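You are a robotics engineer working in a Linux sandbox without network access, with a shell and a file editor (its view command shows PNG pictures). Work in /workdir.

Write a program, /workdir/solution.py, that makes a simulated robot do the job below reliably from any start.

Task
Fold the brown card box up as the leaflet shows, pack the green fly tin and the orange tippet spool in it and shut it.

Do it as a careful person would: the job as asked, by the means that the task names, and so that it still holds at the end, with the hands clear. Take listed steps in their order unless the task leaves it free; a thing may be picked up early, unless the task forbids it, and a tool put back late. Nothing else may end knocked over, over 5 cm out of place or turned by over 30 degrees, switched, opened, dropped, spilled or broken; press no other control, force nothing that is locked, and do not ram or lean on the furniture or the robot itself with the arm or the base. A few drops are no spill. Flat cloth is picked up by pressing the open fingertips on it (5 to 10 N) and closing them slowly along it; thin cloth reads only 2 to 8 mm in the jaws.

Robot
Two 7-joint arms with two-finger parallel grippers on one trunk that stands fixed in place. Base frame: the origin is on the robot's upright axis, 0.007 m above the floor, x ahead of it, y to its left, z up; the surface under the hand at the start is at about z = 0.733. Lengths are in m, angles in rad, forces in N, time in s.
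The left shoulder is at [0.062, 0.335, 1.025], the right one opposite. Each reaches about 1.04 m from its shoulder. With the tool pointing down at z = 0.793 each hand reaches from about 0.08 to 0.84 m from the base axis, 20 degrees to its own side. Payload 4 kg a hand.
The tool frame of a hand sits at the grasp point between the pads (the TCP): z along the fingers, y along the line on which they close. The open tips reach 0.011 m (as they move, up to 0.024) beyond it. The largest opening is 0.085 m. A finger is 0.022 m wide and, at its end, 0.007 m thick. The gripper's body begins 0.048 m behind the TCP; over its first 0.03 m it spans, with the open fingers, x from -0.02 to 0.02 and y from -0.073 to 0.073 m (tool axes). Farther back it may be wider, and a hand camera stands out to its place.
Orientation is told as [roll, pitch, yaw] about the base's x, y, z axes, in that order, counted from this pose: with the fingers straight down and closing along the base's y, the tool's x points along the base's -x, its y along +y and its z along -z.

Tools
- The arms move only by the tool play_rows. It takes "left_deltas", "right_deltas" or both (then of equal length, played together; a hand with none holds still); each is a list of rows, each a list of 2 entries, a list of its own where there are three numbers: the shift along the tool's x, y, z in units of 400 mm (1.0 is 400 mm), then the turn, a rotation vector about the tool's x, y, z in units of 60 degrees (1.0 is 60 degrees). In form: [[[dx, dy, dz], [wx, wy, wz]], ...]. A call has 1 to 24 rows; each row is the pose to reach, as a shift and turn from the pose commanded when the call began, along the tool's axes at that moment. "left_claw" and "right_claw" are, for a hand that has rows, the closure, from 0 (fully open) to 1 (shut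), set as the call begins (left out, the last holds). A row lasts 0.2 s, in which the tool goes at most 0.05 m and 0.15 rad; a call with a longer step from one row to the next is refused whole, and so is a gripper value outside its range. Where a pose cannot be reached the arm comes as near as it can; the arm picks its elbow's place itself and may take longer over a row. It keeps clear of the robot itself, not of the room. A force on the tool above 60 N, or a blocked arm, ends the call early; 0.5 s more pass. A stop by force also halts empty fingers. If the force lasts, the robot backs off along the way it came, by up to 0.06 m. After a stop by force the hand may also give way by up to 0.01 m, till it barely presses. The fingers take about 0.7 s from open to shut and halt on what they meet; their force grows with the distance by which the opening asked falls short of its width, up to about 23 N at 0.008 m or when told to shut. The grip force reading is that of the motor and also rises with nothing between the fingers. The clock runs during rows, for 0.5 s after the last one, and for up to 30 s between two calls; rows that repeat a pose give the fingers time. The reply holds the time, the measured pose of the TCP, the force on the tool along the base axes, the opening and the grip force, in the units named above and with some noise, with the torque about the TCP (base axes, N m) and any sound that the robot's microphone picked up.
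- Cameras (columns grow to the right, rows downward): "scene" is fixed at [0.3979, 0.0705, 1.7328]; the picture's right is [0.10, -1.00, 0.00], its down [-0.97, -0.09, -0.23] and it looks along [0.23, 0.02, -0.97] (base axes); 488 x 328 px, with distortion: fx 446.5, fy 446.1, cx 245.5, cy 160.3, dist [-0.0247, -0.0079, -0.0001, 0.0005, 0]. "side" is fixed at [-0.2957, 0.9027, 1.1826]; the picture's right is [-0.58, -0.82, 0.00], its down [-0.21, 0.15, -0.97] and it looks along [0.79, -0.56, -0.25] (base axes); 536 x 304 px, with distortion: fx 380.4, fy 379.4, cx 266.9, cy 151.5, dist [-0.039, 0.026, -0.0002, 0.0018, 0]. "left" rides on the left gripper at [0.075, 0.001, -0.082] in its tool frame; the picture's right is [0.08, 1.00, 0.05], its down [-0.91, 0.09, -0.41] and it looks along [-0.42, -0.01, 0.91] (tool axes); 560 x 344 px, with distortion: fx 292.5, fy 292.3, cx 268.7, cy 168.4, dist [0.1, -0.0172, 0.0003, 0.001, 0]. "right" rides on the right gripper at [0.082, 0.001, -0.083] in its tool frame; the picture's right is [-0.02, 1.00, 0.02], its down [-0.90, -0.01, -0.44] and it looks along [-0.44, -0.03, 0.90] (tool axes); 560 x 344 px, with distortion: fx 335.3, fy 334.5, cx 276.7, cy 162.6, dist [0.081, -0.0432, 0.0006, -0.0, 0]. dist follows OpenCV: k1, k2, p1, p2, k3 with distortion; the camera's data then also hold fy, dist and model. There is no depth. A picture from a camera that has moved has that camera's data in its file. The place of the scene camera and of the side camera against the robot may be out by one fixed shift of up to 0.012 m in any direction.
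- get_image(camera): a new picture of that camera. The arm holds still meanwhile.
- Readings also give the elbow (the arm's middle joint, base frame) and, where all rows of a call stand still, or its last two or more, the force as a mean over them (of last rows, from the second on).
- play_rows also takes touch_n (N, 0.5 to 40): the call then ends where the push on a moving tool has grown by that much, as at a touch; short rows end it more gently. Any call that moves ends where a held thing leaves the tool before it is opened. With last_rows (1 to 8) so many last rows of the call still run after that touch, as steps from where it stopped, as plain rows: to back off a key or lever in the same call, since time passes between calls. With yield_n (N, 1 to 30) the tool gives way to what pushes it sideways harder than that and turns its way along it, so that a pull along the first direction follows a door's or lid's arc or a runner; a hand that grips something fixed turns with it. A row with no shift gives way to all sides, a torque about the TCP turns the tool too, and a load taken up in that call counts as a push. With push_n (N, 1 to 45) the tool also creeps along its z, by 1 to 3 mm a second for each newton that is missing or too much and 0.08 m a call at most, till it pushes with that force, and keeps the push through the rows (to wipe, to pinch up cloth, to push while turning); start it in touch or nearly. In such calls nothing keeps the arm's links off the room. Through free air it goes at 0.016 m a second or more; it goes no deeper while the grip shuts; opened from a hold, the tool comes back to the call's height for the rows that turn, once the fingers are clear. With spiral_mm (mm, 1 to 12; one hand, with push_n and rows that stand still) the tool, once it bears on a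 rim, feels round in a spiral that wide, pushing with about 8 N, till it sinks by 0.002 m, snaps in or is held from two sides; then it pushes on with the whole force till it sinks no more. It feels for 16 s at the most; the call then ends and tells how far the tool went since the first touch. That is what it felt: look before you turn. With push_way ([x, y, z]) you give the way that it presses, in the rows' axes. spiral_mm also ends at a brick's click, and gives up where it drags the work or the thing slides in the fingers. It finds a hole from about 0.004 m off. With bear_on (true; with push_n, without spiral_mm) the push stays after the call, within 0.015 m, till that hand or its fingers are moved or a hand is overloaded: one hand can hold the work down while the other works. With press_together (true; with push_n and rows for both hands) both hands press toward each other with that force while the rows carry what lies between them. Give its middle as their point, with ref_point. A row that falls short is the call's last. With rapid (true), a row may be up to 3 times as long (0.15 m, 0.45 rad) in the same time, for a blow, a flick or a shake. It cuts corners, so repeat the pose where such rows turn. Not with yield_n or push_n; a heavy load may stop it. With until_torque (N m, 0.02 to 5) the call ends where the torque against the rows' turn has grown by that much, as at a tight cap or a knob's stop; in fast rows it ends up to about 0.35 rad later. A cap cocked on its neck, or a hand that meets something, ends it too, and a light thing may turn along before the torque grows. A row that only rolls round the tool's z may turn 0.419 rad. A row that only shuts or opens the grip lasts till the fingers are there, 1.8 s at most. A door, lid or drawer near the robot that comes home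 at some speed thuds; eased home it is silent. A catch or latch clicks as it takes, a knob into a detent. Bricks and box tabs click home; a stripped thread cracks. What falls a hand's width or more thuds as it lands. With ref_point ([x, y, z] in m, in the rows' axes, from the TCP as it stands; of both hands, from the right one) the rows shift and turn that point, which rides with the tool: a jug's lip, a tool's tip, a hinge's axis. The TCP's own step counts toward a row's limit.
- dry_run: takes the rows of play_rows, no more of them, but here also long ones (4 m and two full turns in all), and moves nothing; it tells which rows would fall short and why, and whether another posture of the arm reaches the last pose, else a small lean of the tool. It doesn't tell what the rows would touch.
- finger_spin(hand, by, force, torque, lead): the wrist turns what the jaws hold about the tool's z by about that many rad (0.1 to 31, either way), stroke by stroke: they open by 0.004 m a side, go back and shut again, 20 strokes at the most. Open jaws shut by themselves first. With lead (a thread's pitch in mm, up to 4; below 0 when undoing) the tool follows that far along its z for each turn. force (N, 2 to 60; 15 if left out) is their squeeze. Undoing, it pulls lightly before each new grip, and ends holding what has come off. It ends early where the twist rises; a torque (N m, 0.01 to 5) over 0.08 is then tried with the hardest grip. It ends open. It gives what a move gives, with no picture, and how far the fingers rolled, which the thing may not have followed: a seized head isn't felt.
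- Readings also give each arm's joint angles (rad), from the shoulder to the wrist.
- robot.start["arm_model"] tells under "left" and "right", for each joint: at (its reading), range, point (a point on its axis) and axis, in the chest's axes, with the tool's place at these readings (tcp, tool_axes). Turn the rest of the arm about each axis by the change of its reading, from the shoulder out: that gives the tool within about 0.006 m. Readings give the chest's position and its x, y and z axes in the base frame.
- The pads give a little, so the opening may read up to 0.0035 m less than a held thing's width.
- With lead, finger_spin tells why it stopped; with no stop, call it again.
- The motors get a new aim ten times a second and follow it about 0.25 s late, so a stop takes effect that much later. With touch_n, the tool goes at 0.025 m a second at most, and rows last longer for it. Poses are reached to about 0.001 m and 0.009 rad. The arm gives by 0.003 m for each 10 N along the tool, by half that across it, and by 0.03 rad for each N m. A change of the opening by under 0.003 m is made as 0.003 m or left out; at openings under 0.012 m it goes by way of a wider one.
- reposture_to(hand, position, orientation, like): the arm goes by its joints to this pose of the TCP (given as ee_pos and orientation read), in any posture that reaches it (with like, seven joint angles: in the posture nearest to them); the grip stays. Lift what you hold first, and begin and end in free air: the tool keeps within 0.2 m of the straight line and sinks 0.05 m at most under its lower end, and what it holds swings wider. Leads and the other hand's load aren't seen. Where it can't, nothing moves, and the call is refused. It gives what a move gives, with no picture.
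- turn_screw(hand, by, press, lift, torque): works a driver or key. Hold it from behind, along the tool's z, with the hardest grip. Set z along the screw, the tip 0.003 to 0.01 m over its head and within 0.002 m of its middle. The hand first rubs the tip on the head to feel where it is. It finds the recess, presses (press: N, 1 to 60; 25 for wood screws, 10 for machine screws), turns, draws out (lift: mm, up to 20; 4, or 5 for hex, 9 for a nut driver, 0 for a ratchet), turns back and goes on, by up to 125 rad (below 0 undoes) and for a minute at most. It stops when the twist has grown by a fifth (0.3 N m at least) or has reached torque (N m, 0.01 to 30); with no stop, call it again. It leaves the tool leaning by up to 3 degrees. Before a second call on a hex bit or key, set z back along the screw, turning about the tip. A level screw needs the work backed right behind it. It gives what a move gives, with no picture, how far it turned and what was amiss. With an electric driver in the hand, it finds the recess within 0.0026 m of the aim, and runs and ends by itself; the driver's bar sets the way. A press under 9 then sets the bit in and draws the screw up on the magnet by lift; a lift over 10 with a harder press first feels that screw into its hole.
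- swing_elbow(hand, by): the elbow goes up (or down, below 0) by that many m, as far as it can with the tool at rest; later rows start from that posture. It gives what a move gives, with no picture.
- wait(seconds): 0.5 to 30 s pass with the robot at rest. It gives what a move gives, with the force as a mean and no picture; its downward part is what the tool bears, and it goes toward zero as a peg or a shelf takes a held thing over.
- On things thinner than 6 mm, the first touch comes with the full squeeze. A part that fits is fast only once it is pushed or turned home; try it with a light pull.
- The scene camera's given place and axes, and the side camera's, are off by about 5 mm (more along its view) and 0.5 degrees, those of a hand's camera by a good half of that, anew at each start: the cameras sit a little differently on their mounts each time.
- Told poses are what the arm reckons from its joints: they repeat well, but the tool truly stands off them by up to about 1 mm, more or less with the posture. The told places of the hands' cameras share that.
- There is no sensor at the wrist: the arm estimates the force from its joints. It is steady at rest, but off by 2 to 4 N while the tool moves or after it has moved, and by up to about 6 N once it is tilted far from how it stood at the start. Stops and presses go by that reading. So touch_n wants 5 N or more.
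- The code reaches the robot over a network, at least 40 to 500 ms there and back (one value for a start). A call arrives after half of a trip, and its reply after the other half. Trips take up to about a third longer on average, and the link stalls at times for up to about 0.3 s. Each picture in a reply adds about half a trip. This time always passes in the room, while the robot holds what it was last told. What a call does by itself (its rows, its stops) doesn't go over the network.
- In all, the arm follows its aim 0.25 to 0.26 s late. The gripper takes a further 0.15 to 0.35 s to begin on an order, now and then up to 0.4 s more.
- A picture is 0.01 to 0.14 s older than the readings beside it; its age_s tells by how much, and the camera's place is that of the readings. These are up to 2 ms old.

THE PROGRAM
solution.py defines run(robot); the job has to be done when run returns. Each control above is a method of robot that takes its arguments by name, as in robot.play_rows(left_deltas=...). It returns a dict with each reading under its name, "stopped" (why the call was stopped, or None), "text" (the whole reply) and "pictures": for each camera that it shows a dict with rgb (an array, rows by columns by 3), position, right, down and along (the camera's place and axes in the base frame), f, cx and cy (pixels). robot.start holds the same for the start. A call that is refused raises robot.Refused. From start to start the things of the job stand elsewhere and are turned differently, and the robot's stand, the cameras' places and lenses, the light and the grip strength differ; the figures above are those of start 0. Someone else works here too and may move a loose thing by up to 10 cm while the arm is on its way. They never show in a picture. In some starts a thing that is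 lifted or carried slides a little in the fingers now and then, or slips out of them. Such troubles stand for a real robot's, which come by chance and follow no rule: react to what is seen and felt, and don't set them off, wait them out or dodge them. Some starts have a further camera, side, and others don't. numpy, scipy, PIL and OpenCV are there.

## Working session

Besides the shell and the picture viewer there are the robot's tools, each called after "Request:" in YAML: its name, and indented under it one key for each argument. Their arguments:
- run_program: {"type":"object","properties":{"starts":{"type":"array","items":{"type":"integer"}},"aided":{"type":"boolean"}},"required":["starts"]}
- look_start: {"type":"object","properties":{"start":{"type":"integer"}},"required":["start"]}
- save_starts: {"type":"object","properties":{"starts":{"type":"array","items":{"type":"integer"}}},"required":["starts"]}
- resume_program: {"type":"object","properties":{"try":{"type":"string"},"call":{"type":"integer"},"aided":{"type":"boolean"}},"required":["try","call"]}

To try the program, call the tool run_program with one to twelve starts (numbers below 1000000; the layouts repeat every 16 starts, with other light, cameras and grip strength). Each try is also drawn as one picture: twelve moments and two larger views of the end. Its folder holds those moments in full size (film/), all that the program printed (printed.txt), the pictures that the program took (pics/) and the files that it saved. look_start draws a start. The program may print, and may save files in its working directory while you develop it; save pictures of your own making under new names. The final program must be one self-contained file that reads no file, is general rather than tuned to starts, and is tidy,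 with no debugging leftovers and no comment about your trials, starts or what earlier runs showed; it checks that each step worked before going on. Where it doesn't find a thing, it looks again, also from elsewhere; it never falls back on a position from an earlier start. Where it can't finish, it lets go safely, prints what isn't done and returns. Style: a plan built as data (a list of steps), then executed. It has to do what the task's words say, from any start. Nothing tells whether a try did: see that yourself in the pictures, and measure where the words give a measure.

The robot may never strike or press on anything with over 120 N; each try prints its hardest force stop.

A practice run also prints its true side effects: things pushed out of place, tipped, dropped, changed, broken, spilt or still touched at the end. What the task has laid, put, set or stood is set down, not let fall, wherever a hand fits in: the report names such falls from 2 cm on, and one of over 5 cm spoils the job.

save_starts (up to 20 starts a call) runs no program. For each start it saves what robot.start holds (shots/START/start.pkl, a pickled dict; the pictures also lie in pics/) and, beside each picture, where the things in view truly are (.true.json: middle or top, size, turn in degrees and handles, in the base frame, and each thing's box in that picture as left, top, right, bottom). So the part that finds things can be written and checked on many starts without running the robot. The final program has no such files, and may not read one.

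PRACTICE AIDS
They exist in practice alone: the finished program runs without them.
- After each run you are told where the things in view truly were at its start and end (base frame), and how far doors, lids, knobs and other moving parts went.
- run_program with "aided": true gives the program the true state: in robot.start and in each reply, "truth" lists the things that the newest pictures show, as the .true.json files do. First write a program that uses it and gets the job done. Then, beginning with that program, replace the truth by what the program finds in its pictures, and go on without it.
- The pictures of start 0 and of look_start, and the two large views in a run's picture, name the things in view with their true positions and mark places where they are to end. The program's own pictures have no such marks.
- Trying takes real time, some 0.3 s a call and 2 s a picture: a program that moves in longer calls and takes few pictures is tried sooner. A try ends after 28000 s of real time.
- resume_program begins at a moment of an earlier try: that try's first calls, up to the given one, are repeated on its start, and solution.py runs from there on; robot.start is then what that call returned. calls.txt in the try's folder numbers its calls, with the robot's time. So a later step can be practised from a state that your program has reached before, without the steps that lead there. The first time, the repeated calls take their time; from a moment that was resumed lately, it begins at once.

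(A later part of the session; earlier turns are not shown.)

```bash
        self.crease(BACK, hinge, out, 46, attitude, 0, 162 + 6 * self.attempt, 7 + 8 * self.attempt)

    def fold_flap(self):
        """Folds the flap only a little past square, so that it keeps the spring that holds the lid shut."""
        flap = PANELS["flap"]
        self.go(BACK, Leg(vec(0, 290, 100), leaning(BACK, 0), 240))
        self.hold(FRONT, (0, 145), 15)
        self.hook(BACK, flap.hinge, flap.out, 46.2, leaning(BACK, 0), 0, 60)
        self.crease(BACK, flap.hinge, flap.out, 46.2, leaning(BACK, 3), 0, 103, 0.5)

    def raise_back(self):
        """Lifts the lid by a wing, gets under it and pushes the back wall upright."""
        slant = self.angles["near wing"] - 92

        def at_wing(angle, off=20, speed=80):
            tip = vec(87 - off * tan(slant), *on_back(angle, 124 + 0.6 * (off - 20), off))
            return Leg(tip, leaning(BACK, 33 - 1.1 * angle, -slant), speed)

        self.hold(FRONT, (-40, 0))
        if self.angles["back wall"] < 14:
            self.go(BACK, *self.over(BACK, *at_wing(0, 60)[:2]), at_wing(0), opening=26)
            self.grip_card(BACK)
            self.go(BACK, *[at_wing(angle) for angle in (10, 20, 30, 40, 50)])
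            self.arms.wait(3)
            self.go(BACK, *[at_wing(angle) for angle in (40, 30, 21)])
            self.grip(BACK, 26)
            self.go(BACK, at_wing(20, 70, 150), midway(BACK, 285, 150, 30, 200))
        self.go(BACK, *self.over(BACK, *midway(BACK, 285, 30, 35)[:2], 140), midway(BACK, 221, 15, 35, 120), opening=0)
        push = [(12, 157, 35), (22, 157, 35), (35, 157, 35), (48, 157, 35), (60, 157, 35), (72, 157, 32),
                (84, 157, 30), (87, 145, 30), (91, 90, 30)]
        legs = [midway(BACK, *on_back(angle, along), lean, 70) for angle, along, lean in push]
        self.go(BACK, *legs)
        self.arms.wait(4)
        self.go(BACK, *[leg._replace(speed=130) for leg in legs[:1:-1]], midway(BACK, 265, 90, 25, 200))

    # Packing

    def reachable(self, end, tip, attitude):
        model, pose = self.arms.model[self.hand(end)], self.pose(end, tip, attitude)
        joints, miss = model.inverse(pose, model.posture(pose))
        return miss < 0.001 and model.margin(joints) > 0.3

    def grasp_attitude(self, end, name):
        """Square to the thing's sides and as upright as the arm's reach allows."""
        sighting = self.seen[name]
        way = vec(0, end, 0) if THINGS[name].round else sighting.way @ self.frame.axes
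        ways = sorted([way, -way], key=lambda way: -end * way[1]) + [vec(1, 0, 0)] * THINGS[name].round
        for lean in (0, 10, -10, 20, -20, 30):
            for way in ways:
                attitude = axes_from(-UP - way * tan(lean), way)
                if all(self.reachable(end, self.frame.local(sighting.middle) + z * UP, attitude) for z in (0, 60)):
                    return attitude
        raise Hitch(f"the {name} is out of reach")

    def pick(self, name):
        """Takes a thing with the hand on its side, after a close look, and lifts it a little."""
        level = self.frame.origin[2]
        sighting = self.seen[name] = self.seen[name] or find_thing(self.clear_view(), name, level)
        if not sighting:
            raise Hitch(f"the {name} is not in sight")
        end = BACK if self.frame.local(sighting.middle)[1] > 50 else FRONT
        travel = 200 if self.angles["back wall"] > 10 else 110
        self.go(-end, *self.over(-end, vec(0, 50 - end * 230, travel), leaning(-end, 10), travel))
        for _ in range(4):
            attitude = self.grasp_attitude(end, name)
            self.go(end, *self.over(end, self.frame.local(sighting.middle) + 60 * UP, attitude, travel), opening=85)
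            before, travel = sighting, 0
            sighting = self.seen[name] = find_thing(self.view(self.hand(end)), name, level)
            if not sighting:
                raise Hitch(f"the {name} is not where it was")
            if np.linalg.norm(sighting.middle - before.middle) < 0.006:
                break
        attitude, middle = self.grasp_attitude(end, name), self.frame.local(sighting.middle)
        tip = middle + UP * (2 - corner(attitude, -UP)[2]) - attitude[:, 2] * (tip_reach(sighting.width) - tip_reach(85))
        self.go(end, Leg(tip + 20 * UP, attitude, 80))
        self.go(end, Leg(tip, attitude, 25), touch_n=10)
        self.grip(end, 0)
        self.arms.opening[self.hand(end)] = self.width(end)
        if abs(self.width(end) - sighting.width) > 9:
            raise Hitch(f"the {name} is not in the fingers")
        self.carry(end, self.shifted(end, 10 * UP, 40))
        return end

    def carry(self, end, *legs):
        self.go(end, *legs)
        if self.width(end) < self.arms.opening[self.hand(end)] - 8:
            raise Hitch("the thing has slipped out of the fingers")

    def set_down(self, end, name, level):
        tip, attitude = self.aimed(end)
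        low = vec(*tip[:2], level + 1.5 - corner(attitude, -UP)[2])
        self.carry(end, Leg(low + 8 * UP, attitude, 70), Leg(low, attitude, 20))
        self.grip(end, self.width(end) + 9)
        self.seen[name] = self.seen[name]._replace(middle=self.frame.place(vec(*tip[:2], 0)))
        self.go(end, self.shifted(end, 25 * UP, 50), self.shifted(end, 85 * UP, 150))

    def pack(self, name, across):
        """Sets a thing down on the floor, so far from the box's middle plane."""
        end = self.pick(name)
        if self.aimed(end)[1][2, 2] > -cos(3):
            raise Hitch("leaning")
        (x, y, _), upright = self.aimed(end)[0], leaning(end, 0)
        if end == BACK:
            way = [(x, y, 40), (-160, max(y, 240), 115), (-160, 0, 115)]
        else:
            way = [(x, y, 40), (0.7 * x, 0.7 * y, 80)]
        self.carry(end, *[Leg(vec(*place), upright, 130) for place in way + [(across, 5, 80)]])
        self.set_down(end, name, CARD)

    def nudge_tin(self):
        """Pushes the tin toward the far side, to leave room for the spool and the fingers."""
        x, y, _ = self.frame.local(self.seen["tin"].middle)
        upright = leaning(FRONT, 0)
        start, stop = vec(x + self.seen["tin"].width / 2 + 24, y, 7), vec(-9, y, 7)
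        self.go(FRONT, *self.over(FRONT, start, upright), opening=0)
        self.go(FRONT, Leg(stop, upright, 25), Leg(stop, upright, 25), Leg(stop + vec(8, 0, 0), upright, 40))

    def lies_inside(self, name, low, high):
        views = self.look(back_at=(250, 200))
        self.go(FRONT, Leg(vec(0, 10, 110), leaning(FRONT, 0), 200), opening=85)
        self.seen[name] = find_thing(self.view(self.hand(FRONT)), name, self.frame.origin[2] + CARD / 1000)
        if not self.seen[name]:
            return False
        x, y, _ = self.frame.local(self.seen[name].middle)
        return low <= x <= high and abs(y - 3) < 25

    # Shutting

    def shut(self):
        """One hand tips the lid over and spans its back edge; the other tucks the flap in and presses it home."""
        def pushing(y, z, speed):
            return midway(BACK, y, z, 32, speed, 50, lengthwise)

        def spanning(y, z, lean):
            return midway(BACK, y, z, lean, 40, -42.5, lengthwise)

        wall = self.angles["back wall"]
        behind = on_back(wall - 8, 157)
        self.move({FRONT: self.over(FRONT, *midway(FRONT, -76, 53, 33)[:2]) + [midway(FRONT, -65, 53, 33, 30)],
                   BACK: [pushing(260, 200, 200), pushing(260, behind[1], 200), pushing(*behind, 120)]},
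                  {FRONT: 0, BACK: 85})
        self.go(BACK, *[pushing(*on_back(angle, 155), 90) for angle in np.linspace(wall, 84, 4)])
        for angle in (0, 20, 40, 55):
            along = 90 - angle / 4
            self.go(BACK, pushing(62 - along * sin(angle) + 1.5 * cos(angle),
                                  56.7 + along * cos(angle) + 1.5 * sin(angle), 60))
        self.go(BACK, spanning(74, 52, 32), spanning(66, 51, 32))
        self.go(FRONT, midway(FRONT, -100, 55, 33, 100), midway(FRONT, -105, 120, 20, 120),
                midway(FRONT, -74, 109, 15, 100))
        tuck = [((-68, 99), (66, 51, 32)), ((-60, 92), (65, 51, 32)), ((-52, 86), (64, 50, 32)),
                ((-44, 81), (63, 49, 32)), ((-44, 73), (63, 46, 31)), ((-46, 66), (63, 44, 28)),
                ((-53, 66), (63, 43, 24)), ((-60, 66), (64, 43, 21))]
        for front, back in tuck:
            self.move({FRONT: [midway(FRONT, *front, 15, 30)], BACK: [spanning(*back)]})
        self.go(FRONT, midway(FRONT, -66, 68, 15), midway(FRONT, -66, 95, 15, 100), midway(FRONT, -35, 95, 25, 100))
        self.go(FRONT, midway(FRONT, -32, 68, 25, 25))
        self.arms.wait(8)
        self.go(BACK, spanning(75, 50, 24), spanning(190, 130, 25)._replace(speed=150))


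def track(box, views, changed):
    return box


# ---------------------------------------------------------------- the plan

Step = namedtuple("Step", "goal action check")
EARS = [name for end in ("front", "back") for name in PANELS if name.endswith(end + " ear")]
PLAN = [
    Step("blank found", (Job.survey,), (Job.blank_found,)),
    Step("blank laid ready", (Job.draw_blank,), (Job.blank_placed,)),
    *[Step(name + " up", (Job.fold_side, name), (Job.folded, {name: (72, 102)})) for name in ("near side", "far side")],
    *[Step(name + " in", (Job.fold_ear, name), (Job.folded, {name: (66, 110)})) for name in EARS],
    Step("front wall up", (Job.raise_front,),
         (Job.folded, {"front wall": (22, 70), "wall top": (-25, 45), "inner wall": (-25, 45)})),
    Step("inner wall locked", (Job.roll_front,),
         (Job.folded, {"front wall": (82, 98), "wall top": (60, 120), "inner wall": (60, 120)}, (200, 120))),
    *[Step(name + " up", (Job.fold_wing, name), (Job.folded, {name: (88, 110)}, (240, 120)))
      for name in ("far wing", "near wing")],
    Step("flap up", (Job.fold_flap,), (Job.folded, {"flap": (35, 80)}, (240, 120))),
    Step("back wall up", (Job.raise_back,), (Job.folded, {"back wall": (25, 65), "lid": (-20, 20)}, (250, 200))),
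    Step("tin packed", (Job.pack, "tin", -26), (Job.lies_inside, "tin", -60, 10)),
    Step("tin moved up", (Job.nudge_tin,), (Job.lies_inside, "tin", -60, -40)),
    Step("spool packed", (Job.pack, "spool", 27), (Job.lies_inside, "spool", 0, 55)),
    Step("lid shut", (Job.shut,), (Job.folded, {"back wall": (82, 98), "lid": (85, 97), "flap": (70, 110)})),
]
E
cat > s2/z_dev.py <<'E'


import pickle, time, json, sys, traceback
from scipy.spatial import cKDTree
import functools
class DEV: T={}; f=open('log.txt','w'); job=None; n=0; prev={}; t0=time.time(); looks=[]; pics=[]; step=''; err=None
def say(*a): print(*a,file=DEV.f,flush=True)
def fmt(v,n=0): return '['+' '.join(f'{x:.{n}f}' for x in v)+']'
def short(k): return ''.join(w[0] for w in k.split()).upper().replace('FW','FWi' if 'wing' in k else 'FW') if ' ' in k else k
def things(r):
    T=r.get('truth') or []
    for t in (T.get('things',[]) if isinstance(T,dict) else T): DEV.T[t['name']]=dict(t,n=DEV.n)
PIV={'back wall':(0,64),'front wall':(0,-64),'right side':(91.5,0),'left side':(-91.5,0)}
def true_box(z=None):
    T=DEV.T;b=T.get('brown card box')
    if not b: return None
    A={k[15:]:t['now'] for k,t in T.items() if 'now' in t and k.startswith('brown')}
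    P=[((0,0),b['centre'])]
    for k,t in T.items():
        s=k[15:]
        if t['n']!=b['n']: continue
        if s in PIV: P.append((PIV[s],t['pivot']))
        if s=='lid flap' and 'back wall' in A and 'lid' in A: P.append(((0,64+55.2*cos(A['back wall'])+118*cos(A['back wall']+A['lid'])),t['pivot']))
        if s=='lid' and 'back wall' in A: P.append(((0,64+55.2*cos(A['back wall'])),t['pivot']))
    a=np.array([p[0] for p in P])/1e3;c=np.array([p[1][:2] for p in P]);a=a[:,0]+1j*a[:,1];c=c[:,0]+1j*c[:,1]
    yaw=np.angle(((c-c.mean())*(a-a.mean()).conj()).sum()+0.003*np.exp(1j*np.radians(b['yaw'])));o=(c-a*np.exp(1j*yaw)).mean()
    near='right' if np.cos(yaw)<0 else 'left'
    A={k.replace('lid ','').replace(near,'near').replace('left','far').replace('right','far'):v for k,v in A.items()}
    return Box(Frame(vec(o.real,o.imag,(b['centre'][2]+sum(b['foot_top_z'])-0.0045)/3 if z is None else z),np.degrees(yaw)+90),A)
def odd_lines(r): return [l for l in r['text'].split('\n') if l and not l.startswith(('left_','right_','chest','clock','stopped')) and 'joints allow' not in l and 'so far' not in l]
def log(r):
    j=DEV.job;keep=j.arms.reading;j.arms.reading=r;f=sys._getframe(2);tag=''
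    while f and not tag:
        if f.f_code.co_name not in ('play','go','move','wait','grip','dplay','carry','reposture'): tag=f.f_code.co_name
        f=f.f_back
    s=''
    for end,c in ((FRONT,'F'),(BACK,'B')):
        now=np.r_[j.frame.place(j.tip(end))*1e3,j.force(end)/2.5,j.width(end)]
        if np.abs(now-DEV.prev.get(c,0)).max()>1:
            DEV.prev[c]=now; s+=f' {c}{fmt(j.tip(end),1)}f{fmt(j.force(end))}'+(f'w{j.width(end):.0f}' if j.width(end)>1 else '')
    b=true_box()
    if b:
        e=np.r_[j.frame.local(b.frame.origin),(b.frame.heading-j.frame.heading+180)%360-180]
        if np.abs(e-DEV.prev.get('e',0)).max()>1.2: DEV.prev['e']=e; s+=' box'+fmt(e,1)
        for k,v in b.angles.items():
            if abs(v-DEV.prev.get(k,0))>1.5: DEV.prev[k]=v; s+=f' {short(k)}={v:.0f}'
        for k in ('green fly tin','orange tippet spool'):
            t=DEV.T.get(k)
            if t and np.abs(np.array(t['centre'])-DEV.prev.get(k,0)).max()>0.0015: DEV.prev[k]=np.array(t['centre']); s+=f" {k.split()[-1]}{fmt(j.frame.local(DEV.prev[k]))}t{t['tilt']}"
    say(f"#{DEV.n} {r.get('clock',0):.0f}s {tag}:{s}",(r['stopped'] or '')[:90],*[l[:150] for l in odd_lines(r)]); j.arms.reading=keep
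class Spy:
    def __init__(s,robot): s.r=robot; s.start=robot.start; s.Refused=robot.Refused; things(robot.start)
    def __getattr__(s,name):
        def call(**k):
            r=getattr(s.r,name)(**k); DEV.n+=1; things(r)
            if name!='get_image': log(r)
            else:
                j=DEV.job;b=true_box();p=dict(r['pictures'][k['camera']]);p['rgb']=cv2.imencode('.png',np.asarray(p['rgb']))[1]
                with open('views.pkl','ab') as f: pickle.dump(dict(n=DEV.n,step=DEV.step,by=sys._getframe(2).f_code.co_name,cam=k['camera'],pic=p,fix=j.fixes[k['camera']].copy(),balls=j.arms.balls(),prior=(j.frame.origin,j.frame.heading,dict(j.angles)),true=b and (b.frame.origin,b.frame.heading,b.angles),T={k:v for k,v in DEV.T.items() if 'brown' not in k}),f)
            return r
        return call
E
sed -n '/^@functools/,/return np.array(P)/p' src/dev.py >> s2/z_dev.py
cat >> s2/z_dev.py <<'E'
_play=Arms.play
def dplay(arms,rows,openings,**o):
    best=(1e9,0);n=max(map(len,rows.values()))
    for k in range(n):
        P=[rows[h][((k+1)*len(rows[h])-1)//n] if h in rows else arms.pose(h) for h in arms.aim]
        if np.linalg.norm(P[0][0]-P[1][0])>0.22: continue
        C=[hand_cloud(int(arms.opening[h]))@R.T+p for h,(p,R) in zip(arms.aim,P)]
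        d=cKDTree(C[0]).query(C[1],distance_upper_bound=0.012)[0];i=d.argmin()
        if d[i]<best[0]: best=(d[i],C[1][i])
    if best[0]<0.009: say(f'   !! hands {best[0]*1e3:.0f} mm apart at {fmt(DEV.job.frame.local(best[1]))} in call {DEV.n+1}')
    return _play(arms,rows,openings,**o)
Arms.play=dplay
_adopt=Job.adopt
def adopt(j,box):
    t=true_box()
    if t:
        say('   seen-true',fmt(np.r_[t.frame.local(box.frame.origin),(box.frame.heading-t.frame.heading+180)%360-180],1),*[f'{short(k)}={v:.0f}/{t.angles[k]:.0f}' for k,v in box.angles.items() if abs(v-t.angles[k])>3])
        if USE_TRUTH: box=true_box(box.frame.origin[2])
    else: say('   seen',fmt(np.r_[j.frame.local(box.frame.origin),(box.frame.heading-j.frame.heading+180)%360-180],1),*[f'{short(k)}={v:.0f}' for k,v in box.angles.items() if abs(v)>3])
    _adopt(j,box)
Job.adopt=adopt
_find=find_thing
def find_thing(view,name,level):
    s=_find(view,name,level);t=[v for k,v in DEV.T.items() if k.endswith(name) and 'goal' not in k]
    say('   found',name,view.camera,s and fmt(np.r_[DEV.job.frame.local(s.middle)[:2],s.length,s.width]),*([fmt(np.r_[DEV.job.frame.local(np.array(t[0]['centre']))[:2],np.array(t[0]['size'][:2])*1e3])] if t else []))
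    return s
def plain(x):
    if isinstance(x,Frame): return f'Frame({plain(x.origin)},{float(x.heading)})'
    if isinstance(x,np.ndarray): return f'np.array({np.round(x,7).tolist()})'
    if isinstance(x,Sighting): return 'Sighting'+plain(tuple(x))
    if isinstance(x,dict): return '{'+','.join(f'{k!r}:{plain(v)}' for k,v in x.items())+'}'
    if isinstance(x,(tuple,list)): return '('+''.join(plain(v)+',' for v in x)+')'
    return repr(x.item() if isinstance(x,np.generic) else x)
def run(robot):
    first=0
    if RESUME: robot.start.update(RESUME['start']); DEV.n=RESUME['n']; first=RESUME['step']
    robot=Spy(robot); j=DEV.job=Job(robot)
    if RESUME: j.__dict__.update(RESUME['job']); j.arms.aim=RESUME['aim']; j.arms.opening=RESUME['opening']
    try:
        for i,step in list(enumerate(PLAN))[first:LAST]:
            DEV.step=step.goal; say(f'== {i} {step.goal} (call {DEV.n})')
            with open('state.txt','a') as f: print(plain(dict(step=i,n=DEV.n,aim=j.arms.aim,opening=j.arms.opening,job={k:v for k,v in j.__dict__.items() if k not in ('arms','robot')},start={k:robot.start[k] for k in ('arm_model','chest position','chest axes')})),file=f)
            j.attempt=0; step.action[0](j,*step.action[1:])
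            if not step.check[0](j,*step.check[1:]):
                say('FAILED',step.goal); j.attempt=1
                if i not in (1,2,3,4,5,6,7,10,11,12): break
                step.action[0](j,*step.action[1:])
                if not step.check[0](j,*step.check[1:]): say('FAILED again',step.goal); break
        else: say('DONE')
    except Hitch as e: say('HITCH',e)
    except Exception: say('CRASH',traceback.format_exc()[-900:])
    say('real',round(time.time()-DEV.t0))
E
cat > B <<'E'
#!/bin/bash
# ./B [rundir step] ; env TRUTH=1 LAST=n
cd /workdir
{ cat s2/[a-y]_*.py; echo; echo "USE_TRUTH=${TRUTH:-0}; LAST=${LAST:-99}"
if [ -n "$1" ]; then echo -n "RESUME="; grep "^{'step':$2," runs/$1/state.txt | head -1; grep "^== $2 " runs/$1/log.txt >&2; else echo "RESUME=None"; fi
cat s2/z_dev.py; } > solution.py; python3 -m py_compile solution.py
E
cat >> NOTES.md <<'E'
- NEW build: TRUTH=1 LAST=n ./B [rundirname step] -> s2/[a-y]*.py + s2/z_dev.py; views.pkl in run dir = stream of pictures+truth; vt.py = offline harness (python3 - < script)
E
TRUTH=1 ./B; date
```

```text
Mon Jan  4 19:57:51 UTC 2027
```

Request:
run_program:
  starts: [10,0,1,15]
  aided: true

```text
start 10: the program ran to its end; ended at 35 s after 13 calls; force stops 0; side effects: swap box is still touched; picture: runs/040_start10/film.png
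truly, at the start (base frame, m): brown card box middle [0.519, 0.074, 0.735], turned 176.0 degrees; green fly tin middle [0.593, 0.405, 0.741], turned -45.0 degrees; brown card box inside top [0.519, 0.072, 0.736], turned 176.0 degrees; orange tippet spool middle [0.659, -0.314, 0.741], turned -74.0 degrees; brown card box lid flap middle [0.5, -0.185, 0.735], turned to -0.0 degrees (shut 90.0, open 0.0); brown card box lid middle [0.506, -0.104, 0.735], turned to -0.0 degrees (shut 90.0, open 0.0); brown card box left lid wing middle [0.613, -0.114, 0.735], turned to 0.0 degrees (shut 90.0, open 0.0); brown card box back wall middle [0.512, -0.017, 0.735], turned to -0.0 degrees (shut 90.0, open 0.0); brown card box right lid wing middle [0.399, -0.099, 0.735], turned to 0.0 degrees (shut 90.0, open 0.0); brown card box inner wall middle [0.53, 0.227, 0.735], turned to -0.0 degrees (shut 90.0, open 0.0); brown card box left back ear middle [0.631, -0.024, 0.735], turned to 0.0 degrees (shut 90.0, open 0.0); brown card box wall top middle [0.528, 0.197, 0.735], turned to -0.0 degrees (shut 90.0, open 0.0); brown card box front wall middle [0.525, 0.166, 0.735], turned to -0.0 degrees (shut 90.0, open 0.0); brown card box right back ear middle [0.394, -0.007, 0.735], turned to 0.0 degrees (shut 90.0, open 0.0); brown card box right front ear middle [0.407, 0.173, 0.735], turned to -0.0 degrees (shut 90.0, open 0.0); brown card box left front ear middle [0.644, 0.156, 0.735], turned to -0.0 degrees (shut 90.0, open 0.0)
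truly, at the end (base frame, m): brown card box middle [0.519, 0.074, 0.735], turned 176.0 degrees; green fly tin middle [0.593, 0.405, 0.741], turned -45.0 degrees; brown card box inside top [0.519, 0.073, 0.736], turned 176.0 degrees; orange tippet spool middle [0.659, -0.314, 0.741], turned -74.0 degrees; brown card box back wall middle [0.512, -0.017, 0.735], turned to -0.0 degrees (shut 90.0, open 0.0); brown card box front wall middle [0.525, 0.166, 0.735], turned to 0.0 degrees (shut 90.0, open 0.0); brown card box right side middle [0.4, 0.083, 0.735], turned to 0.0 degrees (shut 90.0, open 0.0); brown card box left side middle [0.638, 0.066, 0.735], turned to 0.0 degrees (shut 90.0, open 0.0); brown card box right back ear middle [0.394, -0.007, 0.735], turned to 0.0 degrees (shut 90.0, open 0.0); brown card box left back ear middle [0.631, -0.024, 0.735], turned to 0.0 degrees (shut 90.0, open 0.0); brown card box lid middle [0.506, -0.104, 0.735], turned to 0.0 degrees (shut 90.0, open 0.0); brown card box wall top middle [0.528, 0.197, 0.735], turned to -0.0 degrees (shut 90.0, open 0.0); brown card box right front ear middle [0.407, 0.173, 0.735], turned to 0.0 degrees (shut 90.0, open 0.0); brown card box left front ear middle [0.644, 0.156, 0.735], turned to 0.0 degrees (shut 90.0, open 0.0); brown card box inner wall middle [0.53, 0.227, 0.735], turned to -0.0 degrees (shut 90.0, open 0.0); brown card box right lid wing middle [0.399, -0.099, 0.735], turned to 0.0 degrees (shut 90.0, open 0.0)
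truly, parts that move: brown card box lid flap turns from 90 (shut) to 0 (open) degrees: -0 at the start, -0 to -0 on the way, -0 at the end; brown card box lid turns from 90 (shut) to 0 (open) degrees: -0 at the start, -0 to -0 on the way, 0 at the end; brown card box left lid wing turns from 90 (shut) to 0 (open) degrees: 0 at the start, 0 to 0 on the way, 0 at the end; brown card box back wall turns from 90 (shut) to 0 (open) degrees: -0 at the start, -0 to -0 on the way, -0 at the end; brown card box right lid wing turns from 90 (shut) to 0 (open) degrees: 0 at the start, 0 to 0 on the way, 0 at the end; brown card box inner wall turns from 90 (shut) to 0 (open) degrees: -0 at the start, -0 to -0 on the way, -0 at the end; brown card box left back ear turns from 90 (shut) to 0 (open) degrees: 0 at the start, 0 to 0 on the way, 0 at the end; brown card box wall top turns from 90 (shut) to 0 (open) degrees: -0 at the start, -0 to -0 on the way, -0 at the end

start 0: the program ran to its end; ended at 29 s after 13 calls; force stops 0; side effects: swap box is still touched; picture: runs/040_start0/film.png
truly, at the start (base frame, m): brown card box middle [0.609, 0.14, 0.734], turned -155.0 degrees; green fly tin middle [0.649, 0.463, 0.741], turned 33.0 degrees; brown card box inside top [0.61, 0.138, 0.736], turned -155.0 degrees; orange tippet spool middle [0.712, -0.156, 0.741], turned -63.0 degrees; brown card box right lid wing middle [0.59, -0.07, 0.734], turned to 0.0 degrees (shut 90.0, open 0.0); brown card box right back ear middle [0.54, 0.007, 0.734], turned to 0.0 degrees (shut 90.0, open 0.0); brown card box inner wall middle [0.543, 0.278, 0.734], turned to -0.0 degrees (shut 90.0, open 0.0); brown card box wall top middle [0.556, 0.251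, 0.734], turned to -0.0 degrees (shut 90.0, open 0.0); brown card box lid middle [0.685, -0.021, 0.734], turned to -0.0 degrees (shut 90.0, open 0.0); brown card box lid flap middle [0.721, -0.095, 0.734], turned to -0.0 degrees (shut 90.0, open 0.0); brown card box left front ear middle [0.678, 0.272, 0.734], turned to -0.0 degrees (shut 90.0, open 0.0); brown card box front wall middle [0.569, 0.223, 0.734], turned to -0.0 degrees (shut 90.0, open 0.0); brown card box right side middle [0.501, 0.089, 0.734], turned to -0.0 degrees (shut 90.0, open 0.0); brown card box back wall middle [0.648, 0.057, 0.734], turned to -0.0 degrees (shut 90.0, open 0.0); brown card box left side middle [0.716, 0.191, 0.734], turned to -0.0 degrees (shut 90.0, open 0.0); brown card box right front ear middle [0.463, 0.17, 0.734], turned to -0.0 degrees (shut 90.0, open 0.0)
truly, at the end (base frame, m): brown card box middle [0.609, 0.14, 0.734], turned -155.0 degrees; green fly tin middle [0.649, 0.463, 0.741], turned 33.0 degrees; brown card box inside top [0.61, 0.138, 0.736], turned -155.0 degrees; orange tippet spool middle [0.712, -0.156, 0.741], turned -63.0 degrees; brown card box back wall middle [0.648, 0.057, 0.734], turned to 0.0 degrees (shut 90.0, open 0.0); brown card box front wall middle [0.569, 0.223, 0.734], turned to 0.0 degrees (shut 90.0, open 0.0); brown card box right side middle [0.501, 0.089, 0.734], turned to 0.0 degrees (shut 90.0, open 0.0); brown card box left side middle [0.716, 0.191, 0.734], turned to 0.0 degrees (shut 90.0, open 0.0); brown card box right back ear middle [0.54, 0.007, 0.734], turned to 0.0 degrees (shut 90.0, open 0.0); brown card box left back ear middle [0.755, 0.11, 0.734], turned to 0.0 degrees (shut 90.0, open 0.0); brown card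 box lid middle [0.686, -0.021, 0.734], turned to -0.0 degrees (shut 90.0, open 0.0); brown card box wall top middle [0.556, 0.251, 0.734], turned to -0.0 degrees (shut 90.0, open 0.0); brown card box inner wall middle [0.543, 0.278, 0.734], turned to -0.0 degrees (shut 90.0, open 0.0); brown card box right front ear middle [0.463, 0.17, 0.734], turned to 0.0 degrees (shut 90.0, open 0.0); brown card box left front ear middle [0.678, 0.272, 0.734], turned to 0.0 degrees (shut 90.0, open 0.0); brown card box right lid wing middle [0.59, -0.07, 0.734], turned to 0.0 degrees (shut 90.0, open 0.0)
truly, parts that move: brown card box right lid wing turns from 90 (shut) to 0 (open) degrees: 0 at the start, 0 to 0 on the way, 0 at the end; brown card box right back ear turns from 90 (shut) to 0 (open) degrees: 0 at the start, 0 to 0 on the way, 0 at the end; brown card box inner wall turns from 90 (shut) to 0 (open) degrees: -0 at the start, -0 to -0 on the way, -0 at the end; brown card box wall top turns from 90 (shut) to 0 (open) degrees: -0 at the start, -0 to -0 on the way, -0 at the end; brown card box lid turns from 90 (shut) to 0 (open) degrees: -0 at the start, -0 to -0 on the way, -0 at the end; brown card box lid flap turns from 90 (shut) to 0 (open) degrees: -0 at the start, -0 to -0 on the way, -0 at the end; brown card box left front ear turns from 90 (shut) to 0 (open) degrees: -0 at the start, -0 to -0 on the way, 0 at the end; brown card box front wall turns from 90 (shut) to 0 (open) degrees: -0 at the start, -0 to -0 on the way, 0 at the end

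start 1: the program ran to its end; ended at 32 s after 13 calls; force stops 0; side effects: swap box is still touched; picture: runs/040_start1/film.png
truly, at the start (base frame, m): brown card box middle [0.538, 0.149, 0.746], turned 5.0 degrees; green fly tin middle [0.669, 0.453, 0.753], turned -81.0 degrees; brown card box inside top [0.538, 0.15, 0.747], turned 5.0 degrees; orange tippet spool middle [0.671, -0.252, 0.752], turned -86.0 degrees; brown card box lid middle [0.524, 0.326, 0.746], turned to -0.0 degrees (shut 90.0, open 0.0); brown card box lid flap middle [0.517, 0.408, 0.746], turned to -0.0 degrees (shut 90.0, open 0.0); brown card box right lid wing middle [0.63, 0.338, 0.746], turned to 0.0 degrees (shut 90.0, open 0.0); brown card box back wall middle [0.53, 0.24, 0.746], turned to -0.0 degrees (shut 90.0, open 0.0); brown card box left lid wing middle [0.417, 0.321, 0.746], turned to 0.0 degrees (shut 90.0, open 0.0); brown card box right back ear middle [0.649, 0.248, 0.746], turned to 0.0 degrees (shut 90.0, open 0.0); brown card box left back ear middle [0.412, 0.229, 0.746], turned to 0.0 degrees (shut 90.0, open 0.0); brown card box left front ear middle [0.426, 0.049, 0.746], turned to -0.0 degrees (shut 90.0, open 0.0); brown card box right side middle [0.657, 0.158, 0.746], turned to -0.0 degrees (shut 90.0, open 0.0); brown card box left side middle [0.419, 0.139, 0.746], turned to -0.0 degrees (shut 90.0, open 0.0); brown card box inner wall middle [0.55, -0.004, 0.746], turned to 0.0 degrees (shut 90.0, open 0.0); brown card box wall top middle [0.548, 0.026, 0.746], turned to -0.0 degrees (shut 90.0, open 0.0)
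truly, at the end (base frame, m): brown card box middle [0.538, 0.149, 0.746], turned 5.0 degrees; green fly tin middle [0.669, 0.453, 0.753], turned -81.0 degrees; brown card box inside top [0.538, 0.15, 0.747], turned 5.0 degrees; orange tippet spool middle [0.671, -0.252, 0.752], turned -86.0 degrees; brown card box back wall middle [0.531, 0.24, 0.746], turned to 0.0 degrees (shut 90.0, open 0.0); brown card box front wall middle [0.545, 0.057, 0.746], turned to 0.0 degrees (shut 90.0, open 0.0); brown card box left side middle [0.419, 0.139, 0.746], turned to 0.0 degrees (shut 90.0, open 0.0); brown card box right side middle [0.657, 0.158, 0.746], turned to 0.0 degrees (shut 90.0, open 0.0); brown card box left back ear middle [0.412, 0.229, 0.746], turned to 0.0 degrees (shut 90.0, open 0.0); brown card box right back ear middle [0.649, 0.248, 0.746], turned to 0.0 degrees (shut 90.0, open 0.0); brown card box wall top middle [0.548, 0.026, 0.746], turned to -0.0 degrees (shut 90.0, open 0.0); brown card box lid middle [0.524, 0.326, 0.746], turned to -0.0 degrees (shut 90.0, open 0.0); brown card box inner wall middle [0.55, -0.004, 0.746], turned to -0.0 degrees (shut 90.0, open 0.0); brown card box left front ear middle [0.426, 0.049, 0.746], turned to 0.0 degrees (shut 90.0, open 0.0); brown card box right front ear middle [0.664, 0.068, 0.746], turned to 0.0 degrees (shut 90.0, open 0.0); brown card box left lid wing middle [0.417, 0.321, 0.746], turned to 0.0 degrees (shut 90.0, open 0.0)
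truly, parts that move: brown card box lid turns from 90 (shut) to 0 (open) degrees: -0 at the start, -0 to -0 on the way, -0 at the end; brown card box lid flap turns from 90 (shut) to 0 (open) degrees: -0 at the start, -0 to -0 on the way, -0 at the end; brown card box right lid wing turns from 90 (shut) to 0 (open) degrees: 0 at the start, 0 to 0 on the way, 0 at the end; brown card box back wall turns from 90 (shut) to 0 (open) degrees: -0 at the start, -0 to -0 on the way, 0 at the end; brown card box left lid wing turns from 90 (shut) to 0 (open) degrees: 0 at the start, 0 to 0 on the way, 0 at the end; brown card box right back ear turns from 90 (shut) to 0 (open) degrees: 0 at the start, 0 to 0 on the way, 0 at the end; brown card box left back ear turns from 90 (shut) to 0 (open) degrees: 0 at the start, 0 to 0 on the way, 0 at the end; brown card box left front ear turns from 90 (shut) to 0 (open) degrees: -0 at the start, -0 to -0 on the way, 0 at the end

start 15: the program ran to its end; ended at 23 s after 13 calls; force stops 0; side effects: swap box is still touched; picture: runs/040_start15/film.png
truly, at the start (base frame, m): brown card box middle [0.599, -0.155, 0.746], turned 128.0 degrees; green fly tin middle [0.783, 0.121, 0.752], turned -67.0 degrees; brown card box inside top [0.598, -0.156, 0.747], turned 128.0 degrees; orange tippet spool middle [0.7, -0.493, 0.753], turned -88.0 degrees; brown card box left lid wing middle [0.524, -0.352, 0.746], turned to 0.0 degrees (shut 90.0, open 0.0); brown card box left back ear middle [0.603, -0.305, 0.746], turned to 0.0 degrees (shut 90.0, open 0.0); brown card box lid middle [0.46, -0.266, 0.746], turned to -0.0 degrees (shut 90.0, open 0.0); brown card box lid flap middle [0.396, -0.317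, 0.746], turned to 0.0 degrees (shut 90.0, open 0.0); brown card box back wall middle [0.528, -0.212, 0.746], turned to -0.0 degrees (shut 90.0, open 0.0); brown card box left side middle [0.674, -0.249, 0.746], turned to -0.0 degrees (shut 90.0, open 0.0); brown card box right lid wing middle [0.391, -0.184, 0.746], turned to 0.0 degrees (shut 90.0, open 0.0); brown card box right back ear middle [0.455, -0.118, 0.746], turned to 0.0 degrees (shut 90.0, open 0.0); brown card box left front ear middle [0.744, -0.193, 0.746], turned to -0.0 degrees (shut 90.0, open 0.0); brown card box front wall middle [0.671, -0.098, 0.746], turned to -0.0 degrees (shut 90.0, open 0.0); brown card box right side middle [0.525, -0.062, 0.746], turned to 0.0 degrees (shut 90.0, open 0.0); box leaflet middle [0.897, -0.233, 0.877], turned -97.0 degrees
truly, at the end (base frame, m): brown card box middle [0.6, -0.155, 0.746], turned 128.0 degrees; green fly tin middle [0.783, 0.121, 0.752], turned -67.0 degrees; brown card box inside top [0.598, -0.156, 0.747], turned 128.0 degrees; orange tippet spool middle [0.7, -0.493, 0.753], turned -88.0 degrees; brown card box back wall middle [0.528, -0.212, 0.746], turned to 0.0 degrees (shut 90.0, open 0.0); brown card box left side middle [0.674, -0.249, 0.746], turned to 0.0 degrees (shut 90.0, open 0.0); brown card box right side middle [0.525, -0.062, 0.746], turned to 0.0 degrees (shut 90.0, open 0.0); brown card box front wall middle [0.671, -0.098, 0.746], turned to -0.0 degrees (shut 90.0, open 0.0); brown card box left back ear middle [0.603, -0.305, 0.746], turned to 0.0 degrees (shut 90.0, open 0.0); brown card box right back ear middle [0.455, -0.118, 0.746], turned to 0.0 degrees (shut 90.0, open 0.0); brown card box lid middle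 [0.46, -0.266, 0.746], turned to -0.0 degrees (shut 90.0, open 0.0); brown card box wall top middle [0.696, -0.079, 0.746], turned to -0.0 degrees (shut 90.0, open 0.0); brown card box right front ear middle [0.596, -0.006, 0.746], turned to -0.0 degrees (shut 90.0, open 0.0); brown card box left front ear middle [0.744, -0.193, 0.746], turned to -0.0 degrees (shut 90.0, open 0.0); brown card box left lid wing middle [0.524, -0.352, 0.746], turned to 0.0 degrees (shut 90.0, open 0.0); brown card box right lid wing middle [0.391, -0.184, 0.746], turned to 0.0 degrees (shut 90.0, open 0.0)
truly, parts that move: brown card box left lid wing turns from 90 (shut) to 0 (open) degrees: 0 at the start, 0 to 0 on the way, 0 at the end; brown card box left back ear turns from 90 (shut) to 0 (open) degrees: 0 at the start, 0 to 0 on the way, 0 at the end; brown card box lid turns from 90 (shut) to 0 (open) degrees: -0 at the start, -0 to -0 on the way, -0 at the end; brown card box lid flap turns from 90 (shut) to 0 (open) degrees: 0 at the start, 0 to 0 on the way, 0 at the end; brown card box back wall turns from 90 (shut) to 0 (open) degrees: -0 at the start, -0 to -0 on the way, 0 at the end; brown card box left side turns from 90 (shut) to 0 (open) degrees: -0 at the start, -0 to -0 on the way, 0 at the end; brown card box right lid wing turns from 90 (shut) to 0 (open) degrees: 0 at the start, 0 to 0 on the way, 0 at the end; brown card box right back ear turns from 90 (shut) to 0 (open) degrees: 0 at the start, 0 to 0 on the way, 0 at the end
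```

```bash
cd /workdir && ls && wc -l s2/* && cat B && cat L && cat s2/a_geom.py s2/b_arms.py
```

```text
B
L
__pycache__
cam.py
e1.py
ex.py
fitk.py
lib0.py
mont.py
pics
runs
s2
shots
solution.py
src
start0
t.py
tr.py
tr2.py
v
vt.py
   71 s2/a_geom.py
  148 s2/b_arms.py
  108 s2/c_box.py
  171 s2/d_see.py
  136 s2/e_table.py
  162 s2/f_hands.py
  415 s2/g_job.py
  128 s2/z_dev.py
 1339 total
#!/bin/bash
# ./B [rundir step] ; env TRUTH=1 LAST=n
cd /workdir
{ cat s2/[a-y]_*.py; echo; echo "USE_TRUTH=${TRUTH:-0}; LAST=${LAST:-99}"
if [ -n "$1" ]; then echo -n "RESUME="; grep "^{'step':$2," runs/$1/state.txt | head -1; grep "^== $2 " runs/$1/log.txt >&2; else echo "RESUME=None"; fi
cat s2/z_dev.py; } > solution.py; python3 -m py_compile solution.py
#!/bin/bash
cat $(ls -d /workdir/runs/* | tail -1)/log.txt | cut -c1-${1:-250}
"""Folds the card mailer box, packs the fly tin and the tippet spool in it and shuts it.

Poses of the base frame are in metres. Places on the box are in millimetres of the box's own frame,
angles in degrees. The hand at the box's front end is called FRONT, the one at its lid end BACK.
"""
from collections import namedtuple

import cv2
import numpy as np
from scipy.spatial.transform import Rotation

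# ---------------------------------------------------------------- geometry

UP = np.array([0.0, 0.0, 1.0])
FINGERS_DOWN = np.diag([-1.0, 1.0, -1.0])
HANDS = {"left": 1, "right": -1}
FRONT, BACK = -1, 1


def vec(*values):
    return np.array(values, float)


def unit(v):
    return v / np.linalg.norm(v, axis=-1, keepdims=True)


def cos(degrees):
    return np.cos(np.radians(degrees))


def sin(degrees):
    return np.sin(np.radians(degrees))


def tan(degrees):
    return np.tan(np.radians(degrees))


def rotation(vector):
    return cv2.Rodrigues(np.asarray(vector, float))[0]


def rotation_vector(matrix):
    return Rotation.from_matrix(matrix).as_rotvec()


def axes_from(z, x):
    """Right-handed axes with the given z and with x as near as can be to the given one."""
    z = unit(z)
    x = unit(x - z * (x @ z))
    return np.column_stack([x, np.cross(z, x), z])


class Frame:
    """A frame on the table in mm, with y along the heading and x to the side where the robot is."""

    def __init__(self, origin, heading):
        self.origin, self.heading = np.array(origin, float), heading
        y = vec(cos(heading), sin(heading), 0)
        x = np.cross(y, UP)
        self.axes = np.column_stack([x if x[0] < 0 else -x, y, UP])

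    def place(self, points):
        return self.origin + np.asarray(points, float) @ self.axes.T / 1000

    def local(self, points):
        return (points - self.origin) @ self.axes * 1000

    def moved(self, shift, turn=0.0):
        return Frame(self.place(shift), self.heading + turn)


# ---------------------------------------------------------------- the arms

class ArmModel:
    """Forward and inverse kinematics of one arm in the base frame."""

    def __init__(self, start, hand):
        model = start["arm_model"][hand]
        chest, axes = np.array(start["chest position"]), np.array(start["chest axes"])
        self.at = np.array(model["at"])
        self.low, self.high = np.array(model["range"]).T
        self.points = chest + np.array(model["point"]) @ axes
        self.axes = np.array([unit(a) for a in model["axis"]]) @ axes
        self.tcp = chest + np.array(model["tcp"]) @ axes
        self.tool = (np.array(model["tool_axes"]) @ axes).T

    def forward(self, joints):
        """Tool position and axes, and the joints' points and axes."""
        turn, shift, points, axes = np.eye(3), np.zeros(3), [], []
        for point, axis, angle in zip(self.points, self.axes, joints - self.at):
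            points.append(turn @ point + shift)
            axes.append(turn @ axis)
            turn = turn @ rotation(axis * angle)
            shift = points[-1] - turn @ point
        return turn @ self.tcp + shift, turn @ self.tool, np.array(points), np.array(axes)

    def inverse(self, pose, seed, upright=0.0):
        """Joints near the seed for a pose, and the miss; `upright` draws the elbow over the arm."""
        joints = np.array(seed, float)
        for _ in range(60):
            position, tool, points, axes = self.forward(joints)
            error = np.r_[pose[0] - position, 0.3 * rotation_vector(pose[1] @ tool.T)]
            jacobian = np.vstack([np.cross(axes, position - points).T, 0.3 * axes.T])
            inverse = jacobian.T @ np.linalg.inv(jacobian @ jacobian.T + 1e-4 * np.eye(6))
            wish = -upright * joints * [0, 0, 1, 0, 0, 0, 0]
            step = inverse @ (error - jacobian @ wish) + wish
            joints = np.clip(joints + step / max(1.0, np.abs(step).max() / 0.4), self.low, self.high)
            if np.abs(step).max() < 1e-3:
                break
        return joints, np.linalg.norm(error)

    def margin(self, joints):
        return min((joints - self.low).min(), (self.high - joints).min())

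    def posture(self, pose):
        """The elbow-up joints for a pose."""
        seeds = [vec(0, 0.7, 0, 1.4, 0, 1.0, roll) for roll in (0.0, -2.0, 2.0)]
        found = [self.inverse(pose, seed, upright=1.0) for seed in seeds]
        return min(found, key=lambda f: 100 * f[1] - self.margin(f[0]))[0]


class Hitch(Exception):
    """A step did not go as planned."""


def tip_reach(opening):
    """How far the fingertips reach beyond the TCP at this opening (mm)."""
    return np.sqrt(57.5 ** 2 - (opening / 2 - 5.7) ** 2) - 33.0


def hand_balls(opening):
    """Rows of (centre, radius) in mm of the tool frame that cover a hand."""
    tip, half = tip_reach(opening), opening / 2
    finger = [(x, half + 6, tip - back, 9) for x in (-6, 6) for back in range(6, 45, 8)]
    finger += [(0, half + 16, tip - 45, 16), (0, 0.3 * half + 38, -52, 24), (0, 15, -60, 24)]
    body = [(0, 0, -100, 48), (0, 0, -150, 52), (75, 0, -100, 35)]
    return np.array(body + [(x, side * y, z, radius) for x, y, z, radius in finger for side in (-1, 1)])


def between(a, b, step, turn=0.14):
    """Evenly spaced poses from a (left out) to b."""
    swing = rotation_vector(a[1].T @ b[1])
    count = int(np.ceil(max(1, np.linalg.norm(b[0] - a[0]) / step, np.linalg.norm(swing) / turn)))
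    return [(a[0] + (b[0] - a[0]) * k / count, a[1] @ rotation(swing * k / count))
            for k in range(1, count + 1)]


class Arms:
    """Moves the hands through absolute poses of the base frame and keeps the latest readings."""

    def __init__(self, robot):
        self.robot = robot
        self.reading = robot.start
        self.model = {hand: ArmModel(robot.start, hand) for hand in ("left", "right")}
        self.aim = {hand: self.pose(hand) for hand in self.model}
        self.opening = {hand: self.width(hand) for hand in self.model}
        self.clicks = 0

    def pose(self, hand):
        turn = Rotation.from_euler("xyz", self.reading[hand + "_orientation"]).as_matrix()
        return np.array(self.reading[hand + "_ee_pos"]), turn @ FINGERS_DOWN

    def joints(self, hand):
        return np.array(self.reading[hand + "_joint angles"])

    def width(self, hand):
        return 1000 * self.reading[hand + "_gripper_width"]

    def force(self, hand):
        return np.array(self.reading.get(hand + "_mean force", self.reading[hand + "_contact_force"]))

    def balls(self):
        """Rows of (centre, radius) that cover both arms and hands."""
        balls = []
        for hand, model in self.model.items():
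            position, tool = self.pose(hand)
            balls += [vec(*(position + tool @ ball[:3]), ball[3]) for ball in hand_balls(self.width(hand)) / 1000]
            joints = [*model.forward(self.joints(hand))[2][[1, 3, 5]], position - 0.2 * tool[:, 2]]
            balls += [vec(*point, 0.065) for a, b in zip(joints, joints[1:]) for point in np.linspace(a, b, 9)]
        return np.array(balls)

    def take(self, reply):
        self.reading = reply
        self.clicks += reply["text"].count("click")

    def play(self, rows, openings, **options):
        """Plays the rows of one or both hands so that they end together."""
        count = max(map(len, rows.values()))
        rows = {hand: [poses[((k + 1) * len(poses) - 1) // count] for k in range(count)]
                for hand, poses in rows.items()}
        for first in range(0, count, 24):
            call = dict(options)
            for hand, poses in rows.items():
                origin, axes = self.aim[hand]
                call[hand + "_deltas"] = [
                    [(axes.T @ (position - origin) / 0.4).tolist(),
                     (rotation_vector(axes.T @ tool) / (np.pi / 3)).tolist()]
                    for position, tool in poses[first:first + 24]]
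                if first == 0 and hand in openings:
                    call[hand + "_claw"] = float(np.clip(1 - openings[hand] / 85, 0, 1))
            self.take(self.robot.play_rows(**call))
            for hand, poses in rows.items():
                self.aim[hand] = poses[first:first + 24][-1]
            short = [hand for hand in rows if hand + " hand out of reach" in self.reading["text"]]
            if self.reading["stopped"] or short:
                self.aim.update({hand: self.pose(hand) for hand in short or rows})
                raise Hitch(self.reading["stopped"] or "out of reach")

    def wait(self, seconds):
        self.take(self.robot.wait(seconds=seconds))

    def reposture(self, hand, pose):
        """Goes to the pose by the joints, into the elbow-up posture."""
        orientation = Rotation.from_matrix(pose[1] @ FINGERS_DOWN).as_euler("xyz")
        self.take(self.robot.reposture_to(hand=hand, position=pose[0].tolist(), orientation=orientation.tolist(),
                                          like=self.model[hand].posture(pose).tolist()))
        self.aim[hand] = self.pose(hand) if self.reading["stopped"] else pose
```

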